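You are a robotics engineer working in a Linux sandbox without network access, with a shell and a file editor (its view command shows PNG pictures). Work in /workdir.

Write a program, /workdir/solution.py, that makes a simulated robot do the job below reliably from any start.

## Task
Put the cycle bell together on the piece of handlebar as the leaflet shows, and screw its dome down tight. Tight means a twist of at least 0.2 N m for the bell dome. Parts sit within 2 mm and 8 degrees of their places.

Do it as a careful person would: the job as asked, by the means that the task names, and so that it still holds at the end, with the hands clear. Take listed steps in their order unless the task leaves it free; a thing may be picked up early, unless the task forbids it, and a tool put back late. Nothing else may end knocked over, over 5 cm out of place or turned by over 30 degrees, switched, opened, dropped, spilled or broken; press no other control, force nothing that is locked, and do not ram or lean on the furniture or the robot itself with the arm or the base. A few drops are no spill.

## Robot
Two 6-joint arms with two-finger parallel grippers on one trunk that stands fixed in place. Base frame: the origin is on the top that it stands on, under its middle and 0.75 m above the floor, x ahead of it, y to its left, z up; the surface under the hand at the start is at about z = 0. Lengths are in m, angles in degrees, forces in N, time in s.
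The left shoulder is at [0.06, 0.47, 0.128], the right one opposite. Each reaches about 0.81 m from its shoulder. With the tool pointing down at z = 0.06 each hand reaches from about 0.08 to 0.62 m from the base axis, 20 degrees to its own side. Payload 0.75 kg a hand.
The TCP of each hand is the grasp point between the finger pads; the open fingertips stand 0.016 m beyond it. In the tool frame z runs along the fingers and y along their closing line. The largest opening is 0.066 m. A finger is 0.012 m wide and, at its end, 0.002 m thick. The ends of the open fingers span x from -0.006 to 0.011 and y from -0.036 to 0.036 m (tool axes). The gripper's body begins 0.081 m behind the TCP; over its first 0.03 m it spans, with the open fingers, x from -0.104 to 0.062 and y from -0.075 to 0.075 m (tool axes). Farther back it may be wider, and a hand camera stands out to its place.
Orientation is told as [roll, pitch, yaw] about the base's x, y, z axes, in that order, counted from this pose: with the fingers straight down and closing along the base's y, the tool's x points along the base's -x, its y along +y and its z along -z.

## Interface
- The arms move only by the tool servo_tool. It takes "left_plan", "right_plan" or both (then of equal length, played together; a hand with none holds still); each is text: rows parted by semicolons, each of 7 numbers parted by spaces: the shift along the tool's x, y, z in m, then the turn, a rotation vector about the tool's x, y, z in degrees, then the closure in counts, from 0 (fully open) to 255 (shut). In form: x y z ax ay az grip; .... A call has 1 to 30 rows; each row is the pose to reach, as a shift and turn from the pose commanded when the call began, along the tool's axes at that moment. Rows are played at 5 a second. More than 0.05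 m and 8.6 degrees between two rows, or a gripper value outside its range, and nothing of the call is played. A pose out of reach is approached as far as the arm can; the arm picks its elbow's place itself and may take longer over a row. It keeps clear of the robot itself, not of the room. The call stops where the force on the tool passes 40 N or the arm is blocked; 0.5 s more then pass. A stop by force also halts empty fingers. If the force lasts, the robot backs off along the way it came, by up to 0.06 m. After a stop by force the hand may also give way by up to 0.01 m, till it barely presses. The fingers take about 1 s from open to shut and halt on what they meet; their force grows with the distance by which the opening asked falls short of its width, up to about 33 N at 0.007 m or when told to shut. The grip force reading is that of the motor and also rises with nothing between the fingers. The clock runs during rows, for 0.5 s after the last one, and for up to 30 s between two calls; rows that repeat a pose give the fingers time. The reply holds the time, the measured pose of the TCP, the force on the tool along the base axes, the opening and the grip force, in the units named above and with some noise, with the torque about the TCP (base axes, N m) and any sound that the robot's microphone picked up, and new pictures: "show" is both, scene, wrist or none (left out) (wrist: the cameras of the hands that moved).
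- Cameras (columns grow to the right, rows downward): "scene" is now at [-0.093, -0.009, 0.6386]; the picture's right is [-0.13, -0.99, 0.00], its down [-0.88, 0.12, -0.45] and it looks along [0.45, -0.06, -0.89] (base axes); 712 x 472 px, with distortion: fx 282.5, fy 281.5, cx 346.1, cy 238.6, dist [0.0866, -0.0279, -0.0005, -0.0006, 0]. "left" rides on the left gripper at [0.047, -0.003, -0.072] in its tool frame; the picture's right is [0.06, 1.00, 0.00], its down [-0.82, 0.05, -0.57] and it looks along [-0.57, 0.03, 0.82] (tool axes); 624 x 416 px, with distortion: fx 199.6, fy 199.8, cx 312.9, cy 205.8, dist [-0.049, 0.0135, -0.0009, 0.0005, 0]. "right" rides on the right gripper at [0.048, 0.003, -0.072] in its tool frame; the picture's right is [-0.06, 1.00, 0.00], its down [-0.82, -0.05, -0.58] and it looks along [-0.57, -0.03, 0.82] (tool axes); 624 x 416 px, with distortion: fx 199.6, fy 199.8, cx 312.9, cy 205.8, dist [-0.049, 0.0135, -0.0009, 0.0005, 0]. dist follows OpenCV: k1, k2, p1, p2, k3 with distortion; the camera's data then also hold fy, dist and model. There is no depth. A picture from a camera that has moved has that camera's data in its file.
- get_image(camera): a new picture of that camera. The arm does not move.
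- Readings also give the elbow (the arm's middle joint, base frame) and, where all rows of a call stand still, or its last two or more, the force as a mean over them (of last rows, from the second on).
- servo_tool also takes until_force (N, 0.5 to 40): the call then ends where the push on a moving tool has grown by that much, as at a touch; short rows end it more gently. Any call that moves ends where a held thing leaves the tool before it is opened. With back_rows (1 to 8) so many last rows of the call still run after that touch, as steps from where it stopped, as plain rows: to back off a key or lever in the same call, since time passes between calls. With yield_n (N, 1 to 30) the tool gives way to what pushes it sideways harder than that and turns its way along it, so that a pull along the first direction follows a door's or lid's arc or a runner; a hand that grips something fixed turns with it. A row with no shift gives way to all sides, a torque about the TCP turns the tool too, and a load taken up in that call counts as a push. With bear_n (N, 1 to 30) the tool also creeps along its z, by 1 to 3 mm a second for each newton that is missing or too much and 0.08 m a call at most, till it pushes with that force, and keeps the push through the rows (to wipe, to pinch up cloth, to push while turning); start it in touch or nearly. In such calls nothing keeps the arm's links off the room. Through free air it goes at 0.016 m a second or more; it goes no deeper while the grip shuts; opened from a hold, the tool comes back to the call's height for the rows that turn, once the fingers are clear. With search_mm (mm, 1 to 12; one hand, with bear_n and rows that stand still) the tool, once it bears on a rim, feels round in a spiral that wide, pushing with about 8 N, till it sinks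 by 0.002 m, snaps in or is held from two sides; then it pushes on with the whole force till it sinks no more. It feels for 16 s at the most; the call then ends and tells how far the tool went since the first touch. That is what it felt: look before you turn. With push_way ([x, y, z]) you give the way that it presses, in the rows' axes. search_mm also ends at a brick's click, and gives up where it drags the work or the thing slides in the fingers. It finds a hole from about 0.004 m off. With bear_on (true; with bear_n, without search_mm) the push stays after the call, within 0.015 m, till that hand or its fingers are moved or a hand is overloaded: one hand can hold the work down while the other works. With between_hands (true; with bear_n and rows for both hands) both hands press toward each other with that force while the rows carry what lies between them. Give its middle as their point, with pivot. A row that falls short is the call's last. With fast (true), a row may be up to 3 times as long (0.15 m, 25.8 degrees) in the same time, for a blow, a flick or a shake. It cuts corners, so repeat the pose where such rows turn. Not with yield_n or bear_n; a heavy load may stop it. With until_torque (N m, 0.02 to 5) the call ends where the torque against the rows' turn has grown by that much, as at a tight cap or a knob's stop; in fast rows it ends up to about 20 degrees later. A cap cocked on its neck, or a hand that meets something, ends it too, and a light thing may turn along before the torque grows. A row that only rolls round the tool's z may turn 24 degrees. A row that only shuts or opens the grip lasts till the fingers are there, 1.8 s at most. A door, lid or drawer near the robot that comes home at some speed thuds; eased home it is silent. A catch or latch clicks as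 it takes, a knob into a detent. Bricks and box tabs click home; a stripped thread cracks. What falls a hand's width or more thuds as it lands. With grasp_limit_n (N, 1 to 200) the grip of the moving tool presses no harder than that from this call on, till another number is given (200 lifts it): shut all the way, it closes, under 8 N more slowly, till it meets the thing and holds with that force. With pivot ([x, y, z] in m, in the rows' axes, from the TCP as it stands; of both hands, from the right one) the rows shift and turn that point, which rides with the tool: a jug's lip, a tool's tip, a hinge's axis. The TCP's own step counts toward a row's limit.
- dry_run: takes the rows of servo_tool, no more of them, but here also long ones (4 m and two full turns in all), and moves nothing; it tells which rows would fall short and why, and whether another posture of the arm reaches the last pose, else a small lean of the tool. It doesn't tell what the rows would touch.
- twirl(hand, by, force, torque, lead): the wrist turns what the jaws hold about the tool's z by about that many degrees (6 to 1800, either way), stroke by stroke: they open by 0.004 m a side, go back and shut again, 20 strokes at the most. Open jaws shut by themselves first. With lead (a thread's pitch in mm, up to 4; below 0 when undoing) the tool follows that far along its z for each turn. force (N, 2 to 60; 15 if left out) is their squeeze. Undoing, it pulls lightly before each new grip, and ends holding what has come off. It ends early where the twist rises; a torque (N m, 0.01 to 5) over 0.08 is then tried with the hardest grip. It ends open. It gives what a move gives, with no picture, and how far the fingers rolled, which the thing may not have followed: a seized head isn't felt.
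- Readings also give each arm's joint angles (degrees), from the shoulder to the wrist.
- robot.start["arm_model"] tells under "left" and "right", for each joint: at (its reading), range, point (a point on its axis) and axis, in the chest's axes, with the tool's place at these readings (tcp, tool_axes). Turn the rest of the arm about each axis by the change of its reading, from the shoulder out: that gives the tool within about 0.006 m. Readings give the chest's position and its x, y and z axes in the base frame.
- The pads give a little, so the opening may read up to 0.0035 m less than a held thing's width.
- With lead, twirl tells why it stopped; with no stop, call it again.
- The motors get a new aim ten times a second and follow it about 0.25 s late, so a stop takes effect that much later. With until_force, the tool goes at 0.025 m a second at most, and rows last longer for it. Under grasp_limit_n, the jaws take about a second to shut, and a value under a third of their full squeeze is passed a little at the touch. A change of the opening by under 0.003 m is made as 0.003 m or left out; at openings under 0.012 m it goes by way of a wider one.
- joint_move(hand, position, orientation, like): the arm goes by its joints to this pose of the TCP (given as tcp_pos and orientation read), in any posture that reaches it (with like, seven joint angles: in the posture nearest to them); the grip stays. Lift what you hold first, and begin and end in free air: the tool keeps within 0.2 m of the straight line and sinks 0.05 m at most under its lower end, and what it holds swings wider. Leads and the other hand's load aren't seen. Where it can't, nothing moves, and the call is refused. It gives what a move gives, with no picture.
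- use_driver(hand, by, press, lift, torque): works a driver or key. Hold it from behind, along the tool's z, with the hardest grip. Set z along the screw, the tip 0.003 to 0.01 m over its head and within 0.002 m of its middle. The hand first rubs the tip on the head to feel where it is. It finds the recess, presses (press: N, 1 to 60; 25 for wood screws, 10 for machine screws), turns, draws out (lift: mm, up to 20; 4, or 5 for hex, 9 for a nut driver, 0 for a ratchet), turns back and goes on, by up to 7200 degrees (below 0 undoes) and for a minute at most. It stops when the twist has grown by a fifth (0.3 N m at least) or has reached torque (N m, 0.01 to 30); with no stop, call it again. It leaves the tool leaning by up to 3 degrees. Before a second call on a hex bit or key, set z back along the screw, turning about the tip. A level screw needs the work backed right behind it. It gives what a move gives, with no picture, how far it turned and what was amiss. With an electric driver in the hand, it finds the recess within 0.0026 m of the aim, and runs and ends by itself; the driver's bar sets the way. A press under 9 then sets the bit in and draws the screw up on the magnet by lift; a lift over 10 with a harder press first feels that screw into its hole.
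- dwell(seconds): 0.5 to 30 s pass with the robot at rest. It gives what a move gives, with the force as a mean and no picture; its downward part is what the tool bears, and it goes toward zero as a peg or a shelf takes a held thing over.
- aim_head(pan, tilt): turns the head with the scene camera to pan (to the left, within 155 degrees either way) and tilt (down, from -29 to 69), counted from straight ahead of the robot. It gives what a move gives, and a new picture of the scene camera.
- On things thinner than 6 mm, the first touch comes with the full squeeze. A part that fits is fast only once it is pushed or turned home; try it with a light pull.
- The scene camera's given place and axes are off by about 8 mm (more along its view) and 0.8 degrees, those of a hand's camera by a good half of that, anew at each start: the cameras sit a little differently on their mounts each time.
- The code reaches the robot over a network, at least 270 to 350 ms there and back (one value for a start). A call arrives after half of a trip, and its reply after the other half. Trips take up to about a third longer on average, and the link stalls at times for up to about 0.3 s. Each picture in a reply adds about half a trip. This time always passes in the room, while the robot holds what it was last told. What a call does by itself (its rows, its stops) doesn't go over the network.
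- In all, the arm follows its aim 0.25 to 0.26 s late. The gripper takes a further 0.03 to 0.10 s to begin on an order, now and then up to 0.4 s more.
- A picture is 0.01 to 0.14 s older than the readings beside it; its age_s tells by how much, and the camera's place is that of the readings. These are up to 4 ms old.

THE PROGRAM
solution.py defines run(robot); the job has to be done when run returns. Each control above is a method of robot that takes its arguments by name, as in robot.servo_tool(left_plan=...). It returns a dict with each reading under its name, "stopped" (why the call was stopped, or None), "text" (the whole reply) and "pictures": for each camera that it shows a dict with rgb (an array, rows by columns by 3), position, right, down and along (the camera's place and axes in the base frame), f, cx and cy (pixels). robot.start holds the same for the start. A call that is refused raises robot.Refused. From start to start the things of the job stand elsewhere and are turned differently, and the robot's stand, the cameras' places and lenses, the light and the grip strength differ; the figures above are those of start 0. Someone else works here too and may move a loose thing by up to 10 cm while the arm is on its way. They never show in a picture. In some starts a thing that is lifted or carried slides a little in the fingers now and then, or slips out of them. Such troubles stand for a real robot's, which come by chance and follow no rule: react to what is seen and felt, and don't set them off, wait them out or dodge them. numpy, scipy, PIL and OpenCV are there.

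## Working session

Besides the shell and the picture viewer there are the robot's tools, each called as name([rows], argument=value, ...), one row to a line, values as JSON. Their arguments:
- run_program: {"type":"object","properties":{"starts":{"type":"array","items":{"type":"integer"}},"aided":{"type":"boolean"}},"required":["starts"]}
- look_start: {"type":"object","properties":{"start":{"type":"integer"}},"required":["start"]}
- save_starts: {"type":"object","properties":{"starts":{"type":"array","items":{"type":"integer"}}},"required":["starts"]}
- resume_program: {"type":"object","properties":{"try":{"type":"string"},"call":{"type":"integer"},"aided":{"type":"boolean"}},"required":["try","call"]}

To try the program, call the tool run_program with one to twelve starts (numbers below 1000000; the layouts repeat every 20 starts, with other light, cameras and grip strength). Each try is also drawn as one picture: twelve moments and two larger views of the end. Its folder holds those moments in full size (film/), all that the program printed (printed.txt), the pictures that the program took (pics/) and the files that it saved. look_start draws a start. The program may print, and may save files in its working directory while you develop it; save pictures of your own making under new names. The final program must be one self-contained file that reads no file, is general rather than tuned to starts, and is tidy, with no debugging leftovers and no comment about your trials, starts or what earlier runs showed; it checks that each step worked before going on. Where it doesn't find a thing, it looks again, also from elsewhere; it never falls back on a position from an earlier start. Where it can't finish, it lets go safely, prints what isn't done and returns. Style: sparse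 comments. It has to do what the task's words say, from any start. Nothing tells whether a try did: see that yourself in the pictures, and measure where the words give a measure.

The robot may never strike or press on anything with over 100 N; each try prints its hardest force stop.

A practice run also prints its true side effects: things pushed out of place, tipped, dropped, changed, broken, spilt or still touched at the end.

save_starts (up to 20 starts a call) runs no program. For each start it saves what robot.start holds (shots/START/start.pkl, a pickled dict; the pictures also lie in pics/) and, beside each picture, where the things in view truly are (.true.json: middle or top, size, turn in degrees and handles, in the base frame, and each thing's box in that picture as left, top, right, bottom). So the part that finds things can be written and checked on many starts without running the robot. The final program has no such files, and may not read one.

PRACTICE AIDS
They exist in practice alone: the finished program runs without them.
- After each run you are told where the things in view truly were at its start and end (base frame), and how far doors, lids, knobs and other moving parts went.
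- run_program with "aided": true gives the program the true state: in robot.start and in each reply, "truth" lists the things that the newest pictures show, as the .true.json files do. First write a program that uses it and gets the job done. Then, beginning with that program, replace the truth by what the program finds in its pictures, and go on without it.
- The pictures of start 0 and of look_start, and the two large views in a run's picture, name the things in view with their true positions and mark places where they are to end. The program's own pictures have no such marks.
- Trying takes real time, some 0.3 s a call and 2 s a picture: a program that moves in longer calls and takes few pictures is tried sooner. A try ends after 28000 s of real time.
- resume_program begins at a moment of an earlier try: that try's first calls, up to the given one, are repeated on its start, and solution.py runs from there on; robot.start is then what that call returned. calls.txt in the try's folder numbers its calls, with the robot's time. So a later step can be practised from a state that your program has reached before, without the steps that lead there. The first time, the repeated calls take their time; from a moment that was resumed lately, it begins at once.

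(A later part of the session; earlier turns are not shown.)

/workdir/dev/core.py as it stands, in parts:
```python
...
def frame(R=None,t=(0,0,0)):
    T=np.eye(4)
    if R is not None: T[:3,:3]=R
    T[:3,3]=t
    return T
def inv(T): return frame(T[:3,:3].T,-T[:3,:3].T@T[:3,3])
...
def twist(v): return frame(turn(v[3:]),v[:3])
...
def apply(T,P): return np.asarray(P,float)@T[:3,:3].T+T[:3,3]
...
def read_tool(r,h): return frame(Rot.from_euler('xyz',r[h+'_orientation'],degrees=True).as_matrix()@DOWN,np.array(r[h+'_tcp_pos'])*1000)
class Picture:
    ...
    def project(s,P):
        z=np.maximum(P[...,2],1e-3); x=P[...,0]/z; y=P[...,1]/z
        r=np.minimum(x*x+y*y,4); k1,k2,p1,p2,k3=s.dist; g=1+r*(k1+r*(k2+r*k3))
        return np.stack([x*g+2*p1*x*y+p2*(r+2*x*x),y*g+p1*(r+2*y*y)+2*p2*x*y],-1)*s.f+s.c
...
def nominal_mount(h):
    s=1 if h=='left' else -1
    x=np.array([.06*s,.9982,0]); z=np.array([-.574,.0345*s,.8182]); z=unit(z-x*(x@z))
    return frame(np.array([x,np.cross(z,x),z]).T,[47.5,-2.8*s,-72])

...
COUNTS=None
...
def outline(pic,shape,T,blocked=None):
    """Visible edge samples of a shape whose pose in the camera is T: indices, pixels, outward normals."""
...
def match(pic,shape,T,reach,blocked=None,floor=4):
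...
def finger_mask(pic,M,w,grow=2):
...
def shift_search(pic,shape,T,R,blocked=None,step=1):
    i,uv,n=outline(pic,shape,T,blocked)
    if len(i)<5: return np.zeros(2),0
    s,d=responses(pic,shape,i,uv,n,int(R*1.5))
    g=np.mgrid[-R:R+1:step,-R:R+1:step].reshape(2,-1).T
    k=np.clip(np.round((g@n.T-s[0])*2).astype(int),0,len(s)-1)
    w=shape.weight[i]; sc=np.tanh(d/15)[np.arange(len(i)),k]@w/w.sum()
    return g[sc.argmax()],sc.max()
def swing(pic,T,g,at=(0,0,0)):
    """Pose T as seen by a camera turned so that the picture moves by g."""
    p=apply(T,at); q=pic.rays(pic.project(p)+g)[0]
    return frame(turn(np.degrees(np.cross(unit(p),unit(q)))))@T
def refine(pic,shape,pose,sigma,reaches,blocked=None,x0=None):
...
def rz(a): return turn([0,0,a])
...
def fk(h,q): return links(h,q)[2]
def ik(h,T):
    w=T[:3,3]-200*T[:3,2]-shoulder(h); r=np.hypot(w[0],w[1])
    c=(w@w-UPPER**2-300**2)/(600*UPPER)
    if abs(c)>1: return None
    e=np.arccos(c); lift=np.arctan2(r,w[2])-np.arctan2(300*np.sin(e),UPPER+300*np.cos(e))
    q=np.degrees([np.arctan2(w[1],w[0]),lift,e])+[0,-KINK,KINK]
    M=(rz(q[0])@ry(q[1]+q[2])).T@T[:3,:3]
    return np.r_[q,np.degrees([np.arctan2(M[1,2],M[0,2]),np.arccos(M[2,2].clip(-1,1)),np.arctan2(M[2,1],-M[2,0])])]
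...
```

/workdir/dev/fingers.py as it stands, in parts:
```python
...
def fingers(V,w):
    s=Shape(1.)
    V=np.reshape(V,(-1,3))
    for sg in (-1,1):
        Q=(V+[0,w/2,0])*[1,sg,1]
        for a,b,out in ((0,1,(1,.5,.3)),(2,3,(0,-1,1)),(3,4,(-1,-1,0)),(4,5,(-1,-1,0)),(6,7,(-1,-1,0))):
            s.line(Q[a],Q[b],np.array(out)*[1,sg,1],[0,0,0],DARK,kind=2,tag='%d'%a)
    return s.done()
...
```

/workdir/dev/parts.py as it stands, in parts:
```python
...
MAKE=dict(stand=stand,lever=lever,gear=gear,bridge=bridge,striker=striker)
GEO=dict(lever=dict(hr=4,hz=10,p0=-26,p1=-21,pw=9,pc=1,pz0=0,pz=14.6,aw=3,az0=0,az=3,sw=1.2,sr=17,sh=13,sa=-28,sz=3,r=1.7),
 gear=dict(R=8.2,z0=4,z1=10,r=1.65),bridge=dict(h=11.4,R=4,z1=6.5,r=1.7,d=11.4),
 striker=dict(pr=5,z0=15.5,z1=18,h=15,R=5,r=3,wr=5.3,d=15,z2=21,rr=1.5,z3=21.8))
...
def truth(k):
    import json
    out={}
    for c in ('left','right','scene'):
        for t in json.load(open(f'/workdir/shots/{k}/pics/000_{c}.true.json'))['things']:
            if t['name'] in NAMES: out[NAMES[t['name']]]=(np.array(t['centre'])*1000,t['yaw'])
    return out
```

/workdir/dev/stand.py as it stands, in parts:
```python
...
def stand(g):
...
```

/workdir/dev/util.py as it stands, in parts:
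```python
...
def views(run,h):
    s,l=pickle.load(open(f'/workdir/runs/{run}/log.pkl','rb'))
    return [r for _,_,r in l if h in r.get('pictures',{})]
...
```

View /tmp/m.png

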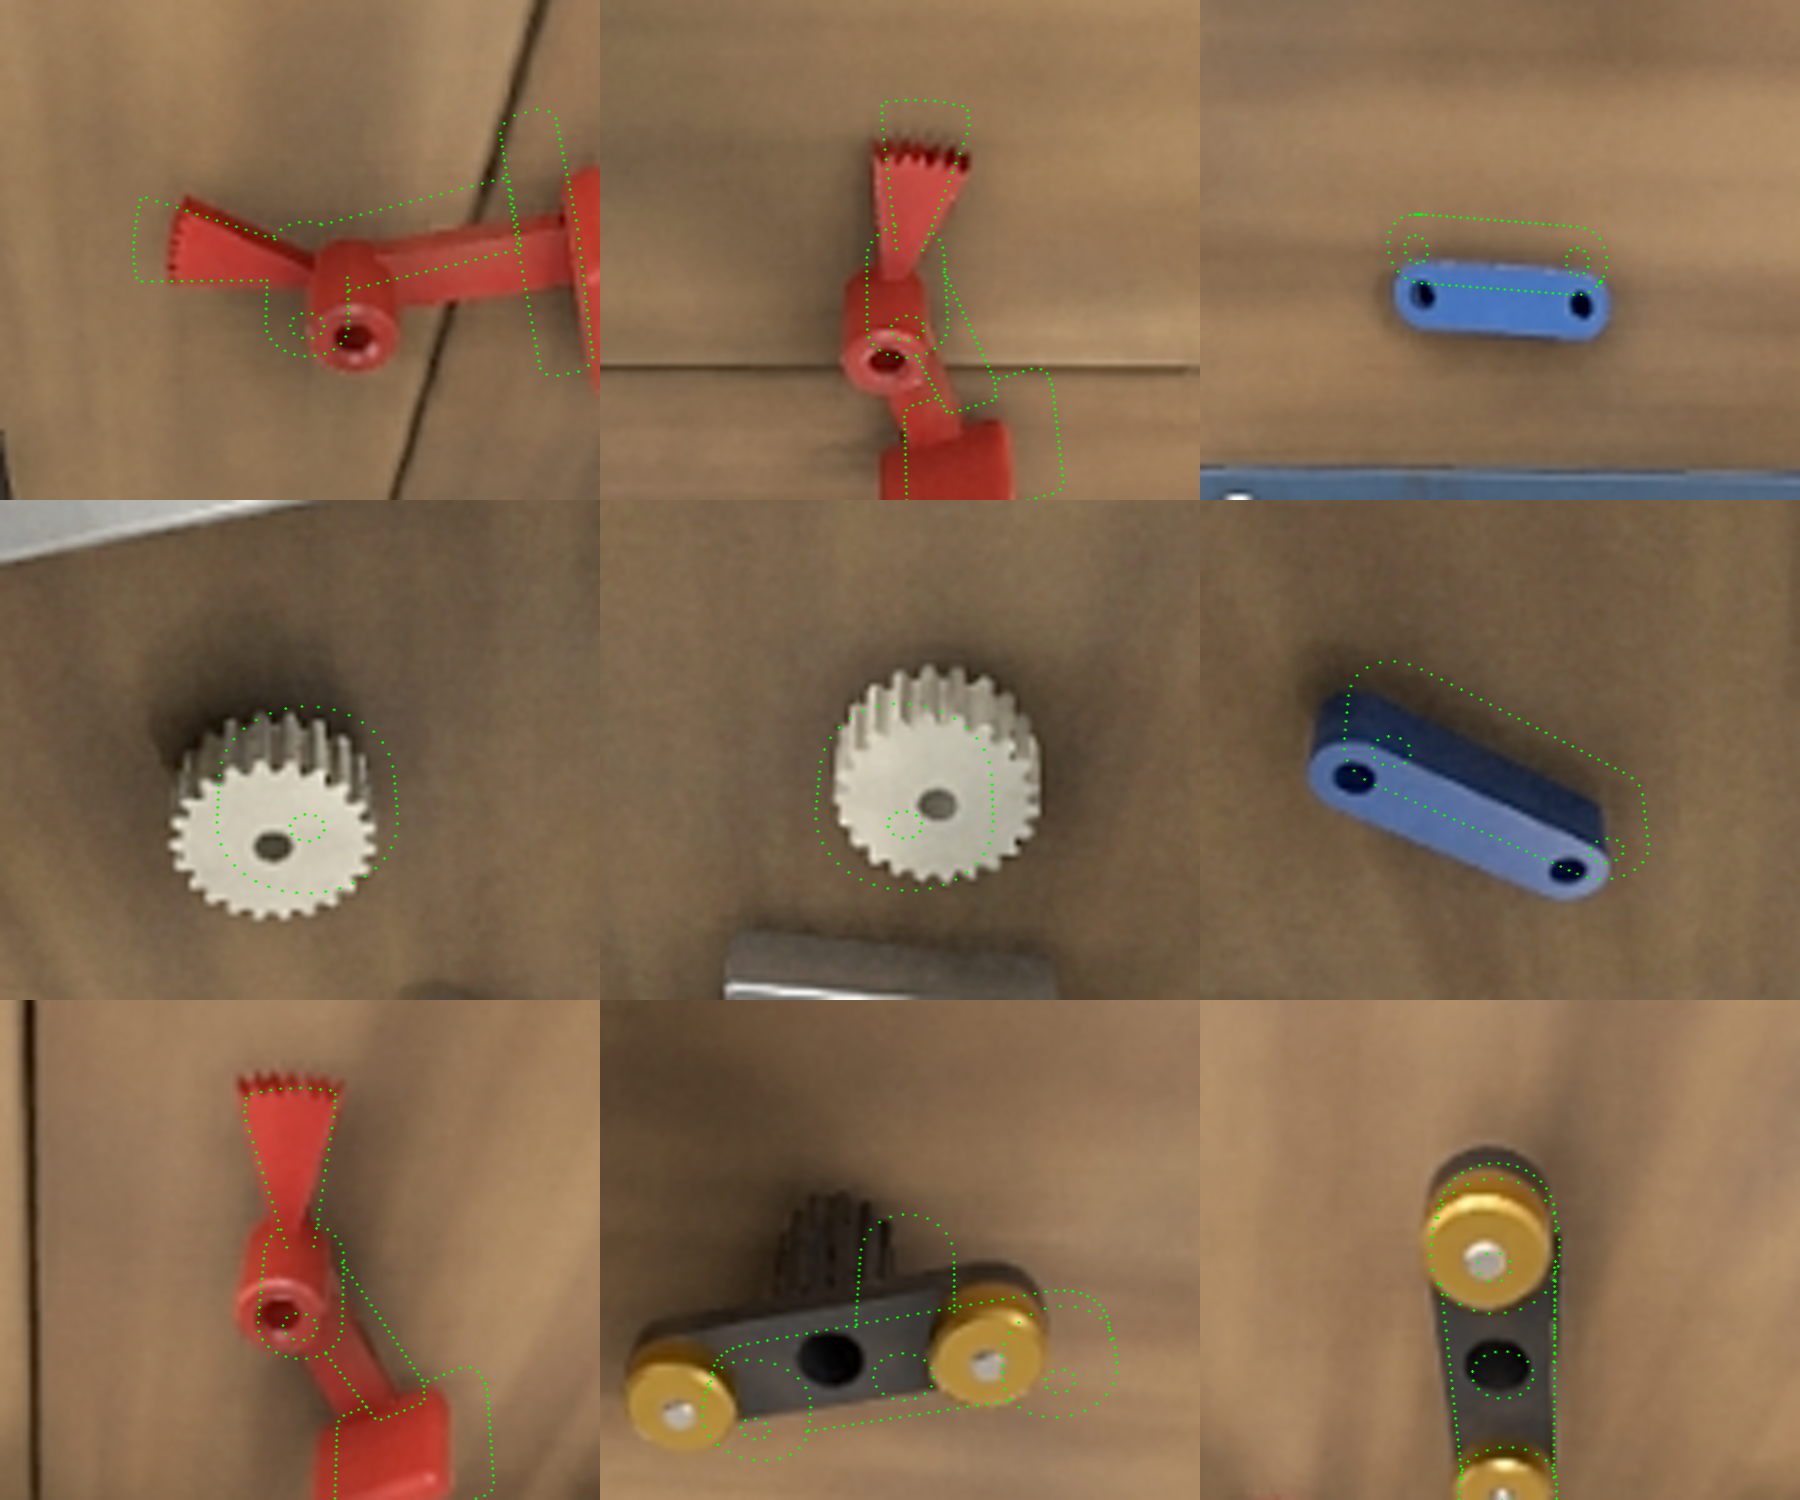

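```bash
cd /workdir; cat > dev/gba.py <<'E'
import sys; sys.path.insert(0,'/workdir/dev')
from parts import *
import scipy.sparse as sp, scipy.sparse.linalg as spl
GEO['stand']={k:float(v) for k,v in pickle.load(open('/workdir/dev/stand.pkl','rb'))[0].items()}
X,E=pickle.load(open('/workdir/dev/fingers.pkl','rb'))
FIX={'stand':('cs','ct','ctx','sh','nw','fl'),'lever':('pc',),'gear':(),'bridge':(),'striker':()}
def objpose(x): return frame(rz(x[2]),[x[0],x[1],0])
P={};PRI={}
def par(k,v,s): P[k]=np.array(v,float); PRI[k]=(P[k].copy(),np.array(s,float)*np.ones(len(v)))
VIEWS=[]
for k,h,e,dq,st in ((8,'left',E[0],[-0.92,0.73,-0.92,2.45,-1.0,1.47],(381,31)),(18,'right',E[2],[-0.46,1.08,-1.13,-0.38,0.87,-3.05],(280,29)),(17,'left',E[1],np.zeros(6),None)):
    tr=truth(k); par(('dq',k),dq,2); par(('E',k),e,[.3,.3,.3,.15,.15,.15])
    if st: par(('stand',k),[*st,0],[10,10,2])
    for n in ('lever','gear','bridge','striker'):
        W=frame(rz(tr[n][1]),[*tr[n][0][:2],0])
        if n=='lever': W=W@frame(rz(90),[0,4,0])
        par((n,k),[W[0,3],W[1,3],np.degrees(np.arctan2(W[1,0],W[0,0]))],[5,5,10] if n=='lever' else [.3,.3,.3])
    for i,v in enumerate(views('006_start%d'%k,h)):
        if i<6: continue
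        pic=Picture(v['pictures'][h]); par(('v',k,i),np.zeros(6),[.4,.4,.4,.1,.1,.1])
        VIEWS.append((k,i,h,pic,ik(h,read_tool(v,h)),finger_mask(pic,nominal_mount(h)@twist(e),v[h+'_width']*1000)))
for n in MAKE:
    ks=[k for k in GEO[n] if k not in FIX[n]]; par(('g',n),[GEO[n][k] for k in ks],2)
def geo(n,x): return {**GEO[n],**dict(zip([k for k in GEO[n] if k not in FIX[n]],x))}
def cam(P,k,i,h,q): return fk(h,q+P['dq',k])@twist(P['v',k,i])@nominal_mount(h)@twist(P['E',k])
idx={};N=0
for k in P: idx[k]=np.arange(N,N+len(P[k])); N+=len(P[k])
for it,reach in enumerate((4,4,4,3,3,2,2,2,2)):
    SH={};DP={}
    for n in MAKE:
        core.COUNTS=[0,[]]; SH[n]=MAKE[n](geo(n,P['g',n])); DP[n]=[]
        for e in np.eye(len(P['g',n])):
            core.COUNTS[0]=0; DP[n].append((MAKE[n](geo(n,P['g',n]+e*.01)).P-SH[n].P)/.01)
    core.COUNTS=None
    H=np.zeros((N,N)); g=np.zeros(N); tags={}; used=[]
    for k,i,h,pic,q,bl in VIEWS:
        for n,sh in SH.items():
            if (n,k) not in P: continue
            pose=lambda P:inv(cam(P,k,i,h,q))@objpose(P[n,k]); T=A=pose(P)
            if np.linalg.norm(T[:3,3])>(260 if n=='stand' else 200) or len(outline(pic,sh,T,bl)[0])<40: continue
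            if it<2:
                s,sc=shift_search(pic,sh,T,24 if it==0 else 8,bl); A=swing(pic,T,s)
                x,ql,_=refine(pic,sh,lambda x:A@twist(x),[4,4,4,2,2,4],(6,4,3),bl); A=A@twist(x)
                if sc<.4: continue
            j,uv,nn,w,tot=match(pic,sh,A,reach,bl)
            if len(j)<.6*tot/sh.weight.mean() : continue
            f=lambda T,Q=sh.P[j]:((pic.project(apply(T,Q))-uv)*nn).sum(1)
            r=f(T); J=[];I=[]
            for key in (('dq',k),('E',k),('v',k,i),(n,k)):
                for e in np.eye(len(P[key])): J.append((f(pose({**P,key:P[key]+e*.01}))-r)/.01)
                I.append(idx[key])
            for d in DP[n]: J.append((f(T,sh.P[j]+d[j]*.01)-r)/.01*(it>0))
            I=np.concatenate(I+[idx['g',n]]); J=np.array(J).T
            W=w/(1+(f(A)/(reach/5))**2)
            H[np.ix_(I,I)]+=J.T@(J*W[:,None]); g[I]+=J.T@(W*r); used.append((k,i,n))
            for t,v in zip(sh.tags[j],r): tags.setdefault(n[:3]+'.'+t,[]).append(v)
    for k in P:
        m,s=PRI[k]; H[idx[k],idx[k]]+=1/s**2; g[idx[k]]+=(P[k]-m)/s**2
    dx=-np.linalg.solve(H,g)
    for k in P: P[k]=P[k]+dx[idx[k]]
    print(it,len(used),np.median(np.abs(np.concatenate(list(tags.values())))))
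sd=np.sqrt(np.diag(np.linalg.inv(H)))
print({t:(len(v),round(float(np.median(v)),2),round(float(np.median(np.abs(v))),2)) for t,v in tags.items()})
for k in P:
    if k[0]=='g': print(k[1],', '.join('%s=%.2f(%.2f)'%(a,b,c) for a,b,c in zip([a for a in GEO[k[1]] if a not in FIX[k[1]]],P[k],sd[idx[k]])))
    elif k[0]!='v': print(k,P[k],P[k]-PRI[k][0])
print(np.array([P[k] for k in P if k[0]=='v']).std(0))
pickle.dump((P,{n:geo(n,P['g',n]) for n in MAKE}),open('/workdir/dev/gba.pkl','wb'))
E
time python3 dev/gba.py
```

```text
0 129 1.7056153144135568
1 152 0.3612204014893893
2 154 0.23863507529195002
3 155 0.22542735563295868
4 153 0.21926582430823685
5 147 0.20657475274032905
6 149 0.20287253463150612
7 149 0.2015168087152061
8 148 0.19971611639102357
{'sta.plate': (3951, -0.01, 0.1), 'sta.clamp': (2772, -0.01, 0.35), 'sta.bar': (2233, 0.02, 0.32), 'sta.cup0': (1080, 0.1, 0.24), 'sta.cup': (2266, -0.01, 0.11), 'sta.inner': (2665, 0.03, 0.16), 'sta.screw': (866, 0.01, 0.19), 'sta.pin': (1659, -0.03, 0.45), 'sta.post': (665, -0.01, 0.32), 'sta.tip': (602, -0.11, 0.67), 'bri.body': (2386, -0.0, 0.11), 'bri.hole': (620, 0.02, 0.11), 'str.pinion': (390, 0.03, 0.4), 'str.bar': (638, -0.01, 0.19), 'str.hole': (151, 0.01, 0.14), 'str.weight': (636, -0.0, 0.34), 'str.rivet': (157, -0.01, 0.2), 'lev.arm': (1222, 0.01, 0.28), 'lev.pad': (1801, 0.02, 0.45), 'lev.hub': (1301, 0.0, 0.22), 'lev.sector': (1358, 0.01, 0.15), 'lev.hole': (362, 0.0, 0.3), 'gea.disc': (2084, 0.05, 0.31), 'gea.hole': (260, 0.03, 0.11)}
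('dq', 8) [-1.32  0.53 -0.5   2.32 -1.01  1.7 ] [-0.4  -0.2   0.42 -0.13 -0.01  0.23]
('E', 8) [ 2.65  1.58 -0.87 -0.26  0.45  0.08] [ 0.29 -0.45  0.32 -0.06 -0.12 -0.16]
('stand', 8) [376.11  28.96  -0.53] [-4.89 -2.04 -0.53]
('lever', 8) [ 254.94   16.95 -160.81] [ 0.56 -1.36 -5.81]
('gear', 8) [475. -19. -16.] [0. 0. 0.]
('bridge', 8) [324.68  10.63 -93.15] [ 0.68 -0.37 -0.15]
('striker', 8) [ 477.03   24.49 -151.05] [ 0.03 -0.51 -0.05]
('dq', 18) [-0.12  0.57 -0.47 -0.2   0.81 -2.76] [ 0.34 -0.51  0.66  0.18 -0.06  0.29]
('E', 18) [ 1.37  3.37  7.92 -0.06  0.05  0.39] [-0.19 -0.4   0.13 -0.05  0.11  0.12]
('stand', 18) [275.01  29.9   -0.1 ] [-4.99  0.9  -0.1 ]
('lever', 18) [ 340.08  -50.12 -182.69] [-1.92 -0.91 -5.69]
('gear', 18) [ 236.28 -125.98  178.  ] [-0.72  0.02 -0.  ]
('bridge', 18) [214.26 -75.78 -42.09] [ 0.26  0.22 -0.09]
('striker', 18) [166.28  65.73 143.99] [ 0.28 -0.27 -0.01]
('dq', 17) [ 0.82  0.27 -0.69 -1.51  1.71  1.36] [ 0.82  0.27 -0.69 -1.51  1.71  1.36]
('E', 17) [-0.52  2.57  3.05 -0.67  0.39 -0.64] [ 0.03 -0.2  -0.12 -0.24 -0.07 -0.05]
('lever', 17) [291.17  56.24 129.61] [-1.    0.41 -5.39]
('gear', 17) [402.15  64.39  -5.99] [0.15 0.39 0.01]
('bridge', 17) [ 380. -158.  -61.] [0. 0. 0.]
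('striker', 17) [309.84 122.45 -73.04] [-0.16 -0.55 -0.04]
stand px=27.93(0.04), py=71.78(0.08), pz=3.64(0.13), cx=14.57(0.04), c0=43.24(0.06), c1=56.61(0.06), bz=29.18(0.09), bl=67.67(0.11), br=10.88(0.04), R=27.48(0.03), Ri=25.92(0.04), z0=41.26(0.08), rim=50.13(0.06), sx=20.07(0.06), sy=63.88(0.08), sr=4.62(0.04), sz=4.91(0.12), ax=-18.92(0.07), ay=-2.05(0.08), bx=0.05(0.08), by=-14.84(0.08), pin=61.05(0.22), post=78.03(0.20), pr=2.94(0.05), qr=1.47(0.04)
lever hr=4.36(0.02), hz=9.19(0.08), p0=-26.52(0.08), p1=-22.34(0.08), pw=8.11(0.03), pz0=0.49(0.13), pz=13.94(0.11), aw=3.43(0.04), az0=0.27(0.13), az=2.31(0.12), sw=0.78(0.06), sr=18.09(0.06), sh=13.98(0.14), sa=-28.47(0.19), sz=2.34(0.10), r=1.96(0.04)
gear R=9.40(0.02), z0=3.63(0.12), z1=9.69(0.10), r=1.86(0.03)
bridge h=11.37(0.04), R=4.01(0.02), z1=6.20(0.06), r=1.85(0.03), d=11.42(0.04)
striker pr=5.75(0.09), z0=15.21(0.15), z1=17.95(0.13), h=14.99(0.12), R=5.63(0.05), r=3.21(0.06), wr=5.15(0.04), d=14.94(0.05), z2=21.68(0.16), rr=1.67(0.07), z3=22.18(0.16)
[0.22 0.19 0.23 0.03 0.05 0.05]
real	0m40.104s
user	0m52.989s
sys	0m0.603s
```

```bash
cd /workdir; cat > /tmp/a.py <<'E'
import sys; sys.path.insert(0,'/workdir/dev')
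from core import *; from util import *
s,l=pickle.load(open('/workdir/runs/005_start0/log.pkl','rb'))
cmd={h:read_tool(s,h) for h in('left','right')}
prev=None
for n,k,r in l:
    for h in cmd:
        if h+'_plan' in k:
            rows=[np.array(x.split(),float) for x in k[h+'_plan'].split(';')]; v=rows[-1]
            cmd[h]=cmd[h]@twist(np.r_[v[:3]*1000,v[3:6]]); hh=h
    T=read_tool(r,hh); qc=ik(hh,cmd[hh]); q=ik(hh,T)
    print(n[:5],len(rows),'%.1f'%r['t'],cmd[hh][:3,3],'err',T[:3,3]-cmd[hh][:3,3],'dqc',(qc-prev[0]) if prev else '','e',q-qc,r[hh+'_wrist_force'],{a:b for a,b in k.items() if 'plan' not in a and a!='show'})
    prev=(qc,q)
print(l[3][2]['text'])
E
python3 /tmp/a.py
```

```text
servo 5 1.7 [300. 330. 250.] err [ 2.4 -3.  -1.8] dqc  e [-0.14  0.88 -0.48 -0.2  -0.06 -0.25] [3.4, -2.7, 2.2] {}
servo 5 3.5 [330. -80. 130.] err [ 1.3 -0.2 10.1] dqc [ 85.56  39.65 -27.46   0.   -12.19  85.56] e [-0.09 -0.95 -0.43 -0.12  0.32 -0.08] [0.5, 0.2, 1.2] {}
servo 1 4.6 [327.18 -79.96 127.32] err [ 1.02 -0.14  7.78] dqc [0.2 0.2 0.2 0.2 0.2 0.2] e [ 0.02 -0.99  0.07 -0.31 -0.24  0.13] [1.3, 1.2, 1.7] {}
servo 1 5.7 [324.35 -79.95 124.66] err [1.85 0.45 8.14] dqc [0.2 0.2 0.2 0.2 0.2 0.2] e [-0.1  -0.89 -0.17 -0.12 -0.2  -0.05] [0.3, 0.9, 0.9] {}
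servo 1 6.7 [321.53 -79.96 122.03] err [ 1.97 -0.44  6.87] dqc [0.2 0.2 0.2 0.2 0.2 0.2] e [-0.14 -0.77 -0.12 -0.21 -0.05 -0.  ] [-0.9, -1.6, 0.4] {}
servo 1 7.8 [318.7  -80.   119.42] err [2.8  0.1  7.78] dqc [0.2 0.2 0.2 0.2 0.2 0.2] e [-0.23 -0.73 -0.35 -0.11 -0.01 -0.15] [-0.1, -0.3, 0.9] {}
servo 1 8.8 [315.85 -80.06 116.84] err [2.15 0.26 7.36] dqc [0.2 0.2 0.2 0.2 0.2 0.2] e [-0.2  -0.89 -0.03  0.01 -0.33 -0.18] [-0.5, -1.6, -0.2] {}
servo 1 9.8 [313.01 -80.16 114.28] err [2.09 0.26 7.52] dqc [0.2 0.2 0.2 0.2 0.2 0.2] e [-0.05 -0.91 -0.04 -0.35 -0.3  -0.01] [1.1, 1.3, 1.6] {}
servo 1 10.9 [311.58 -80.21 113.02] err [2.42 0.31 6.98] dqc [0.1 0.1 0.1 0.1 0.1 0.1] e [-0.17 -0.75 -0.19 -0.14 -0.16 -0.19] [-0.8, -1.2, 0.5] {}
servo 1 11.9 [310.16 -80.28 111.76] err [2.34 0.58 6.34] dqc [0.1 0.1 0.1 0.1 0.1 0.1] e [-0.11 -0.65 -0.23 -0.23 -0.17 -0.14] [-0.6, -2.9, 0.7] {}
servo 1 12.9 [309.45 -80.31 111.13] err [2.25 0.61 6.57] dqc [0.05 0.05 0.05 0.05 0.05 0.05] e [-0.05 -0.71 -0.18 -0.33 -0.22 -0.08] [1.1, 1.2, 1.9] {}
servo 1 14.0 [308.74 -80.35 110.5 ] err [ 1.96 -0.05  5.6 ] dqc [0.05 0.05 0.05 0.05 0.05 0.05] e [-0.07 -0.73  0.05 -0.31 -0.3  -0.03] [1.9, 1.3, 1.4] {}
servo 1 15.0 [308.74 -80.35 110.5 ] err [ 1.76 -0.05  5.3 ] dqc [0. 0. 0. 0. 0. 0.] e [-0.05 -0.74  0.12 -0.31 -0.37 -0.01] [-0.1, 0.5, 1.6] {}
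servo 1 16.1 [308.74 -80.35 110.5 ] err [ 1.56 -0.15  5.1 ] dqc [0. 0. 0. 0. 0. 0.] e [-0.07 -0.73  0.15 -0.23 -0.35 -0.14] [0.2, 0.3, 0.7] {}
servo 1 17.1 [311.59 -80.22 113.03] err [-1.09 -0.28  2.57] dqc [-0.2 -0.2 -0.2 -0.2 -0.2 -0.2] e [ 0.13 -0.45  0.22 -0.08 -0.02  0.16] [-0.9, -2.1, -0.1] {}
servo 1 18.1 [314.44 -80.11 115.58] err [-2.34 -0.69 -0.08] dqc [-0.2 -0.2 -0.2 -0.2 -0.2 -0.2] e [ 0.23 -0.3   0.5  -0.09 -0.1   0.21] [-1.4, -1.2, -0.1] {}
servo 1 19.1 [317.28 -80.03 118.15] err [-2.28 -0.87 -0.85] dqc [-0.2 -0.2 -0.2 -0.2 -0.2 -0.2] e [ 0.23 -0.14  0.4  -0.13  0.06  0.16] [-4.5, -4.4, -1.7] {}
servo 1 20.2 [320.12 -79.98 120.74] err [-2.62 -1.12 -2.84] dqc [-0.2 -0.2 -0.2 -0.2 -0.2 -0.2] e [ 0.19  0.09  0.43 -0.    0.13  0.14] [-1.7, -1.0, -1.1] {}
servo 1 21.2 [322.95 -79.95 123.35] err [-2.65 -1.35 -3.95] dqc [-0.2 -0.2 -0.2 -0.2 -0.2 -0.2] e [ 0.25  0.25  0.38 -0.18  0.25  0.17] [-2.1, -2.6, -0.9] {}
servo 1 22.3 [325.78 -79.95 125.99] err [-2.58 -0.55 -6.29] dqc [-0.2 -0.2 -0.2 -0.2 -0.2 -0.2] e [ 0.26  0.51  0.41 -0.09  0.01  0.21] [0.0, -0.5, -1.4] {}
servo 1 23.4 [328.59 -79.99 128.66] err [-2.79 -1.11 -8.16] dqc [-0.2 -0.2 -0.2 -0.2 -0.2 -0.2] e [ 0.19  0.58  0.66  0.02 -0.12  0.26] [-0.4, -0.3, -0.9] {}
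servo 1 24.4 [330.   -80.01 130.  ] err [-2.1  -0.79 -7.3 ] dqc [-0.1 -0.1 -0.1 -0.1 -0.1 -0.1] e [0.13 0.69 0.31 0.07 0.14 0.21] [-1.7, -3.2, -2.2] {}
servo 1 25.4 [331.41 -80.04 131.35] err [-2.21 -1.36 -8.25] dqc [-0.1 -0.1 -0.1 -0.1 -0.1 -0.1] e [ 0.19  0.76  0.38 -0.14  0.21  0.22] [-0.6, -0.8, -1.1] {}
servo 1 26.5 [332.81 -80.09 132.71] err [-2.21 -1.01 -9.41] dqc [-0.1 -0.1 -0.1 -0.1 -0.1 -0.1] e [ 0.19  0.87  0.42 -0.09  0.08  0.24] [0.7, 0.7, -0.9] {}
servo 1 27.5 [334.21 -80.14 134.07] err [-2.61 -0.66 -9.47] dqc [-0.1 -0.1 -0.1 -0.1 -0.1 -0.1] e [ 0.26  0.95  0.3  -0.1   0.22  0.32] [-0.1, 0.4, -1.1] {}
servo 1 28.6 [335.61 -80.19 135.44] err [-2.61 -0.21 -9.24] dqc [-0.1 -0.1 -0.1 -0.1 -0.1 -0.1] e [ 0.3   0.99  0.19 -0.14  0.26  0.39] [0.1, 0.3, -1.7] {}
servo 1 29.6 [337.01 -80.25 136.81] err [ -2.61  -0.35 -10.11] dqc [-0.1 -0.1 -0.1 -0.1 -0.1 -0.1] e [ 0.29  1.06  0.24 -0.15  0.24  0.4 ] [-1.3, -1.1, -2.5] {}
servo 1 30.6 [338.41 -80.32 138.19] err [ -1.71   0.82 -10.69] dqc [-0.1 -0.1 -0.1 -0.1 -0.1 -0.1] e [ 0.26  1.13  0.24 -0.09 -0.17  0.27] [2.7, 3.1, -0.8] {}
servo 1 31.6 [338.41 -80.32 138.19] err [ -1.31   0.72 -10.39] dqc [0. 0. 0. 0. 0. 0.] e [ 0.21  1.15  0.15 -0.09 -0.1   0.22] [1.5, 2.0, -1.6] {}
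dwell 1 37.5 [338.41 -80.32 138.19] err [-0.91  0.72 -9.09] dqc [0. 0. 0. 0. 0. 0.] e [ 0.16  1.    0.15 -0.05 -0.16  0.16] [-1.2, -0.1, -1.3] {'seconds': 5}
servo 2 38.7 [301.6  -80.79 104.31] err [4.   1.39 8.89] dqc [2.6 2.6 2.6 2.6 2.6 2.6] e [-0.18 -0.8  -0.53 -0.34 -0.18 -0.05] [0.8, 1.0, 1.3] {}
servo 2 39.9 [330.   -80.01 130.02] err [ -2.9   -1.39 -10.42] dqc [-2. -2. -2. -2. -2. -2.] e [ 0.17  1.13  0.22  0.05  0.51 -0.05] [-0.3, -1.1, -2.0] {}
servo 2 41.2 [357.7  -82.01 158.08] err [ -2.9   -0.39 -16.48] dqc [-2. -2. -2. -2. -2. -2.] e [0.23 1.8  0.17 0.04 0.59 0.17] [-0.1, 0.5, -2.6] {}
servo 2 42.4 [329.99 -80.01 130.02] err [3.41 1.31 4.48] dqc [2. 2. 2. 2. 2. 2.] e [-0.12 -0.2  -0.54 -0.31 -0.21 -0.27] [1.4, 1.5, 1.3] {}
servo 1 43.4 [315.85 -80.06 116.87] err [3.75 0.96 9.13] dqc [1. 1. 1. 1. 1. 1.] e [-0.19 -0.97 -0.25 -0.3  -0.47 -0.01] [0.0, 0.2, 1.5] {}
servo 1 44.5 [330.   -80.02 130.03] err [-4.5  -2.18 -5.03] dqc [-1. -1. -1. -1. -1. -1.] e [ 0.33  0.11  0.8  -0.07  0.25  0.14] [-2.2, -2.7, -2.0] {}
servo 1 45.5 [343.96 -80.66 143.77] err [ -3.96  -1.44 -13.07] dqc [-1. -1. -1. -1. -1. -1.] e [0.24 1.1  0.73 0.11 0.18 0.08] [-1.0, -1.5, -1.6] {}
servo 1 46.5 [329.99 -80.02 130.03] err [3.01 0.52 0.47] dqc [1. 1. 1. 1. 1. 1.] e [-0.1   0.06 -0.19 -0.39 -0.38  0.16] [2.2, 3.3, 1.3] {}
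servo 3 48.0 [272.87 -84.2   81.05] err [3.73 2.5  8.15] dqc [4. 4. 4. 4. 4. 4.] e [-0.12 -0.84 -0.45 -0.28 -0.35 -0.23] [1.2, 0.6, 1.2] {}
servo 3 49.4 [330.   -80.02 130.02] err [ -4.6   -2.08 -15.42] dqc [-4. -4. -4. -4. -4. -4.] e [0.25 1.41 0.75 0.16 0.26 0.19] [0.0, 0.5, -2.6] {}
servo 3 50.9 [384.3  -86.9  188.37] err [ -2.9   -1.4  -16.97] dqc [-4. -4. -4. -4. -4. -4.] e [0.1  1.32 0.88 0.16 0.28 0.33] [0.5, 0.0, -2.8] {}
servo 3 52.3 [329.99 -80.01 130.02] err [4.11 0.71 9.18] dqc [4. 4. 4. 4. 4. 4.] e [-0.34 -0.75 -0.56 -0.05 -0.19 -0.44] [-0.2, 2.1, 1.3] {}
t: 5.7
left_tcp_pos: [0.3014, 0.3286, 0.2472]
left_orientation: [0.1, 0.5, 0.2]
left_wrist_force: [2.8, -2.1, 1.3]
left_wrist_torque: [0.03, 0.07, 0.01]
left_width: 0.0659
left_finger_force: 0.1
left_joint angles: [30.2, -14.6, 0.0, 102.0, 0.2, 93.1, 30.4]
left_elbow: [0.0442, 0.4788, 0.4331]
right_tcp_pos: [0.3262, -0.0795, 0.1328]
right_orientation: [0.2, 0.2, -0.1]
right_wrist_force: [0.3, 0.9, 0.9]
right_wrist_torque: [0.0, -0.04, 0.01]
right_width: 0.0659
right_finger_force: 0.2
right_joint angles: [55.6, 23.9, 0.0, 74.9, 0.3, 81.2, 55.6]
right_elbow: [0.1589, -0.3249, 0.378]
right joints allow a turn about the tool's z of: [120.0, -230.0]
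chest position: [0.0002, -0.0, 0.1281]
chest axes: [[1.0, 0.0, 0.0], [0.0, 1.0, 0.0], [0.0, 0.0, 1.0]]
head pan, tilt: [-7.6, 63.2]
```

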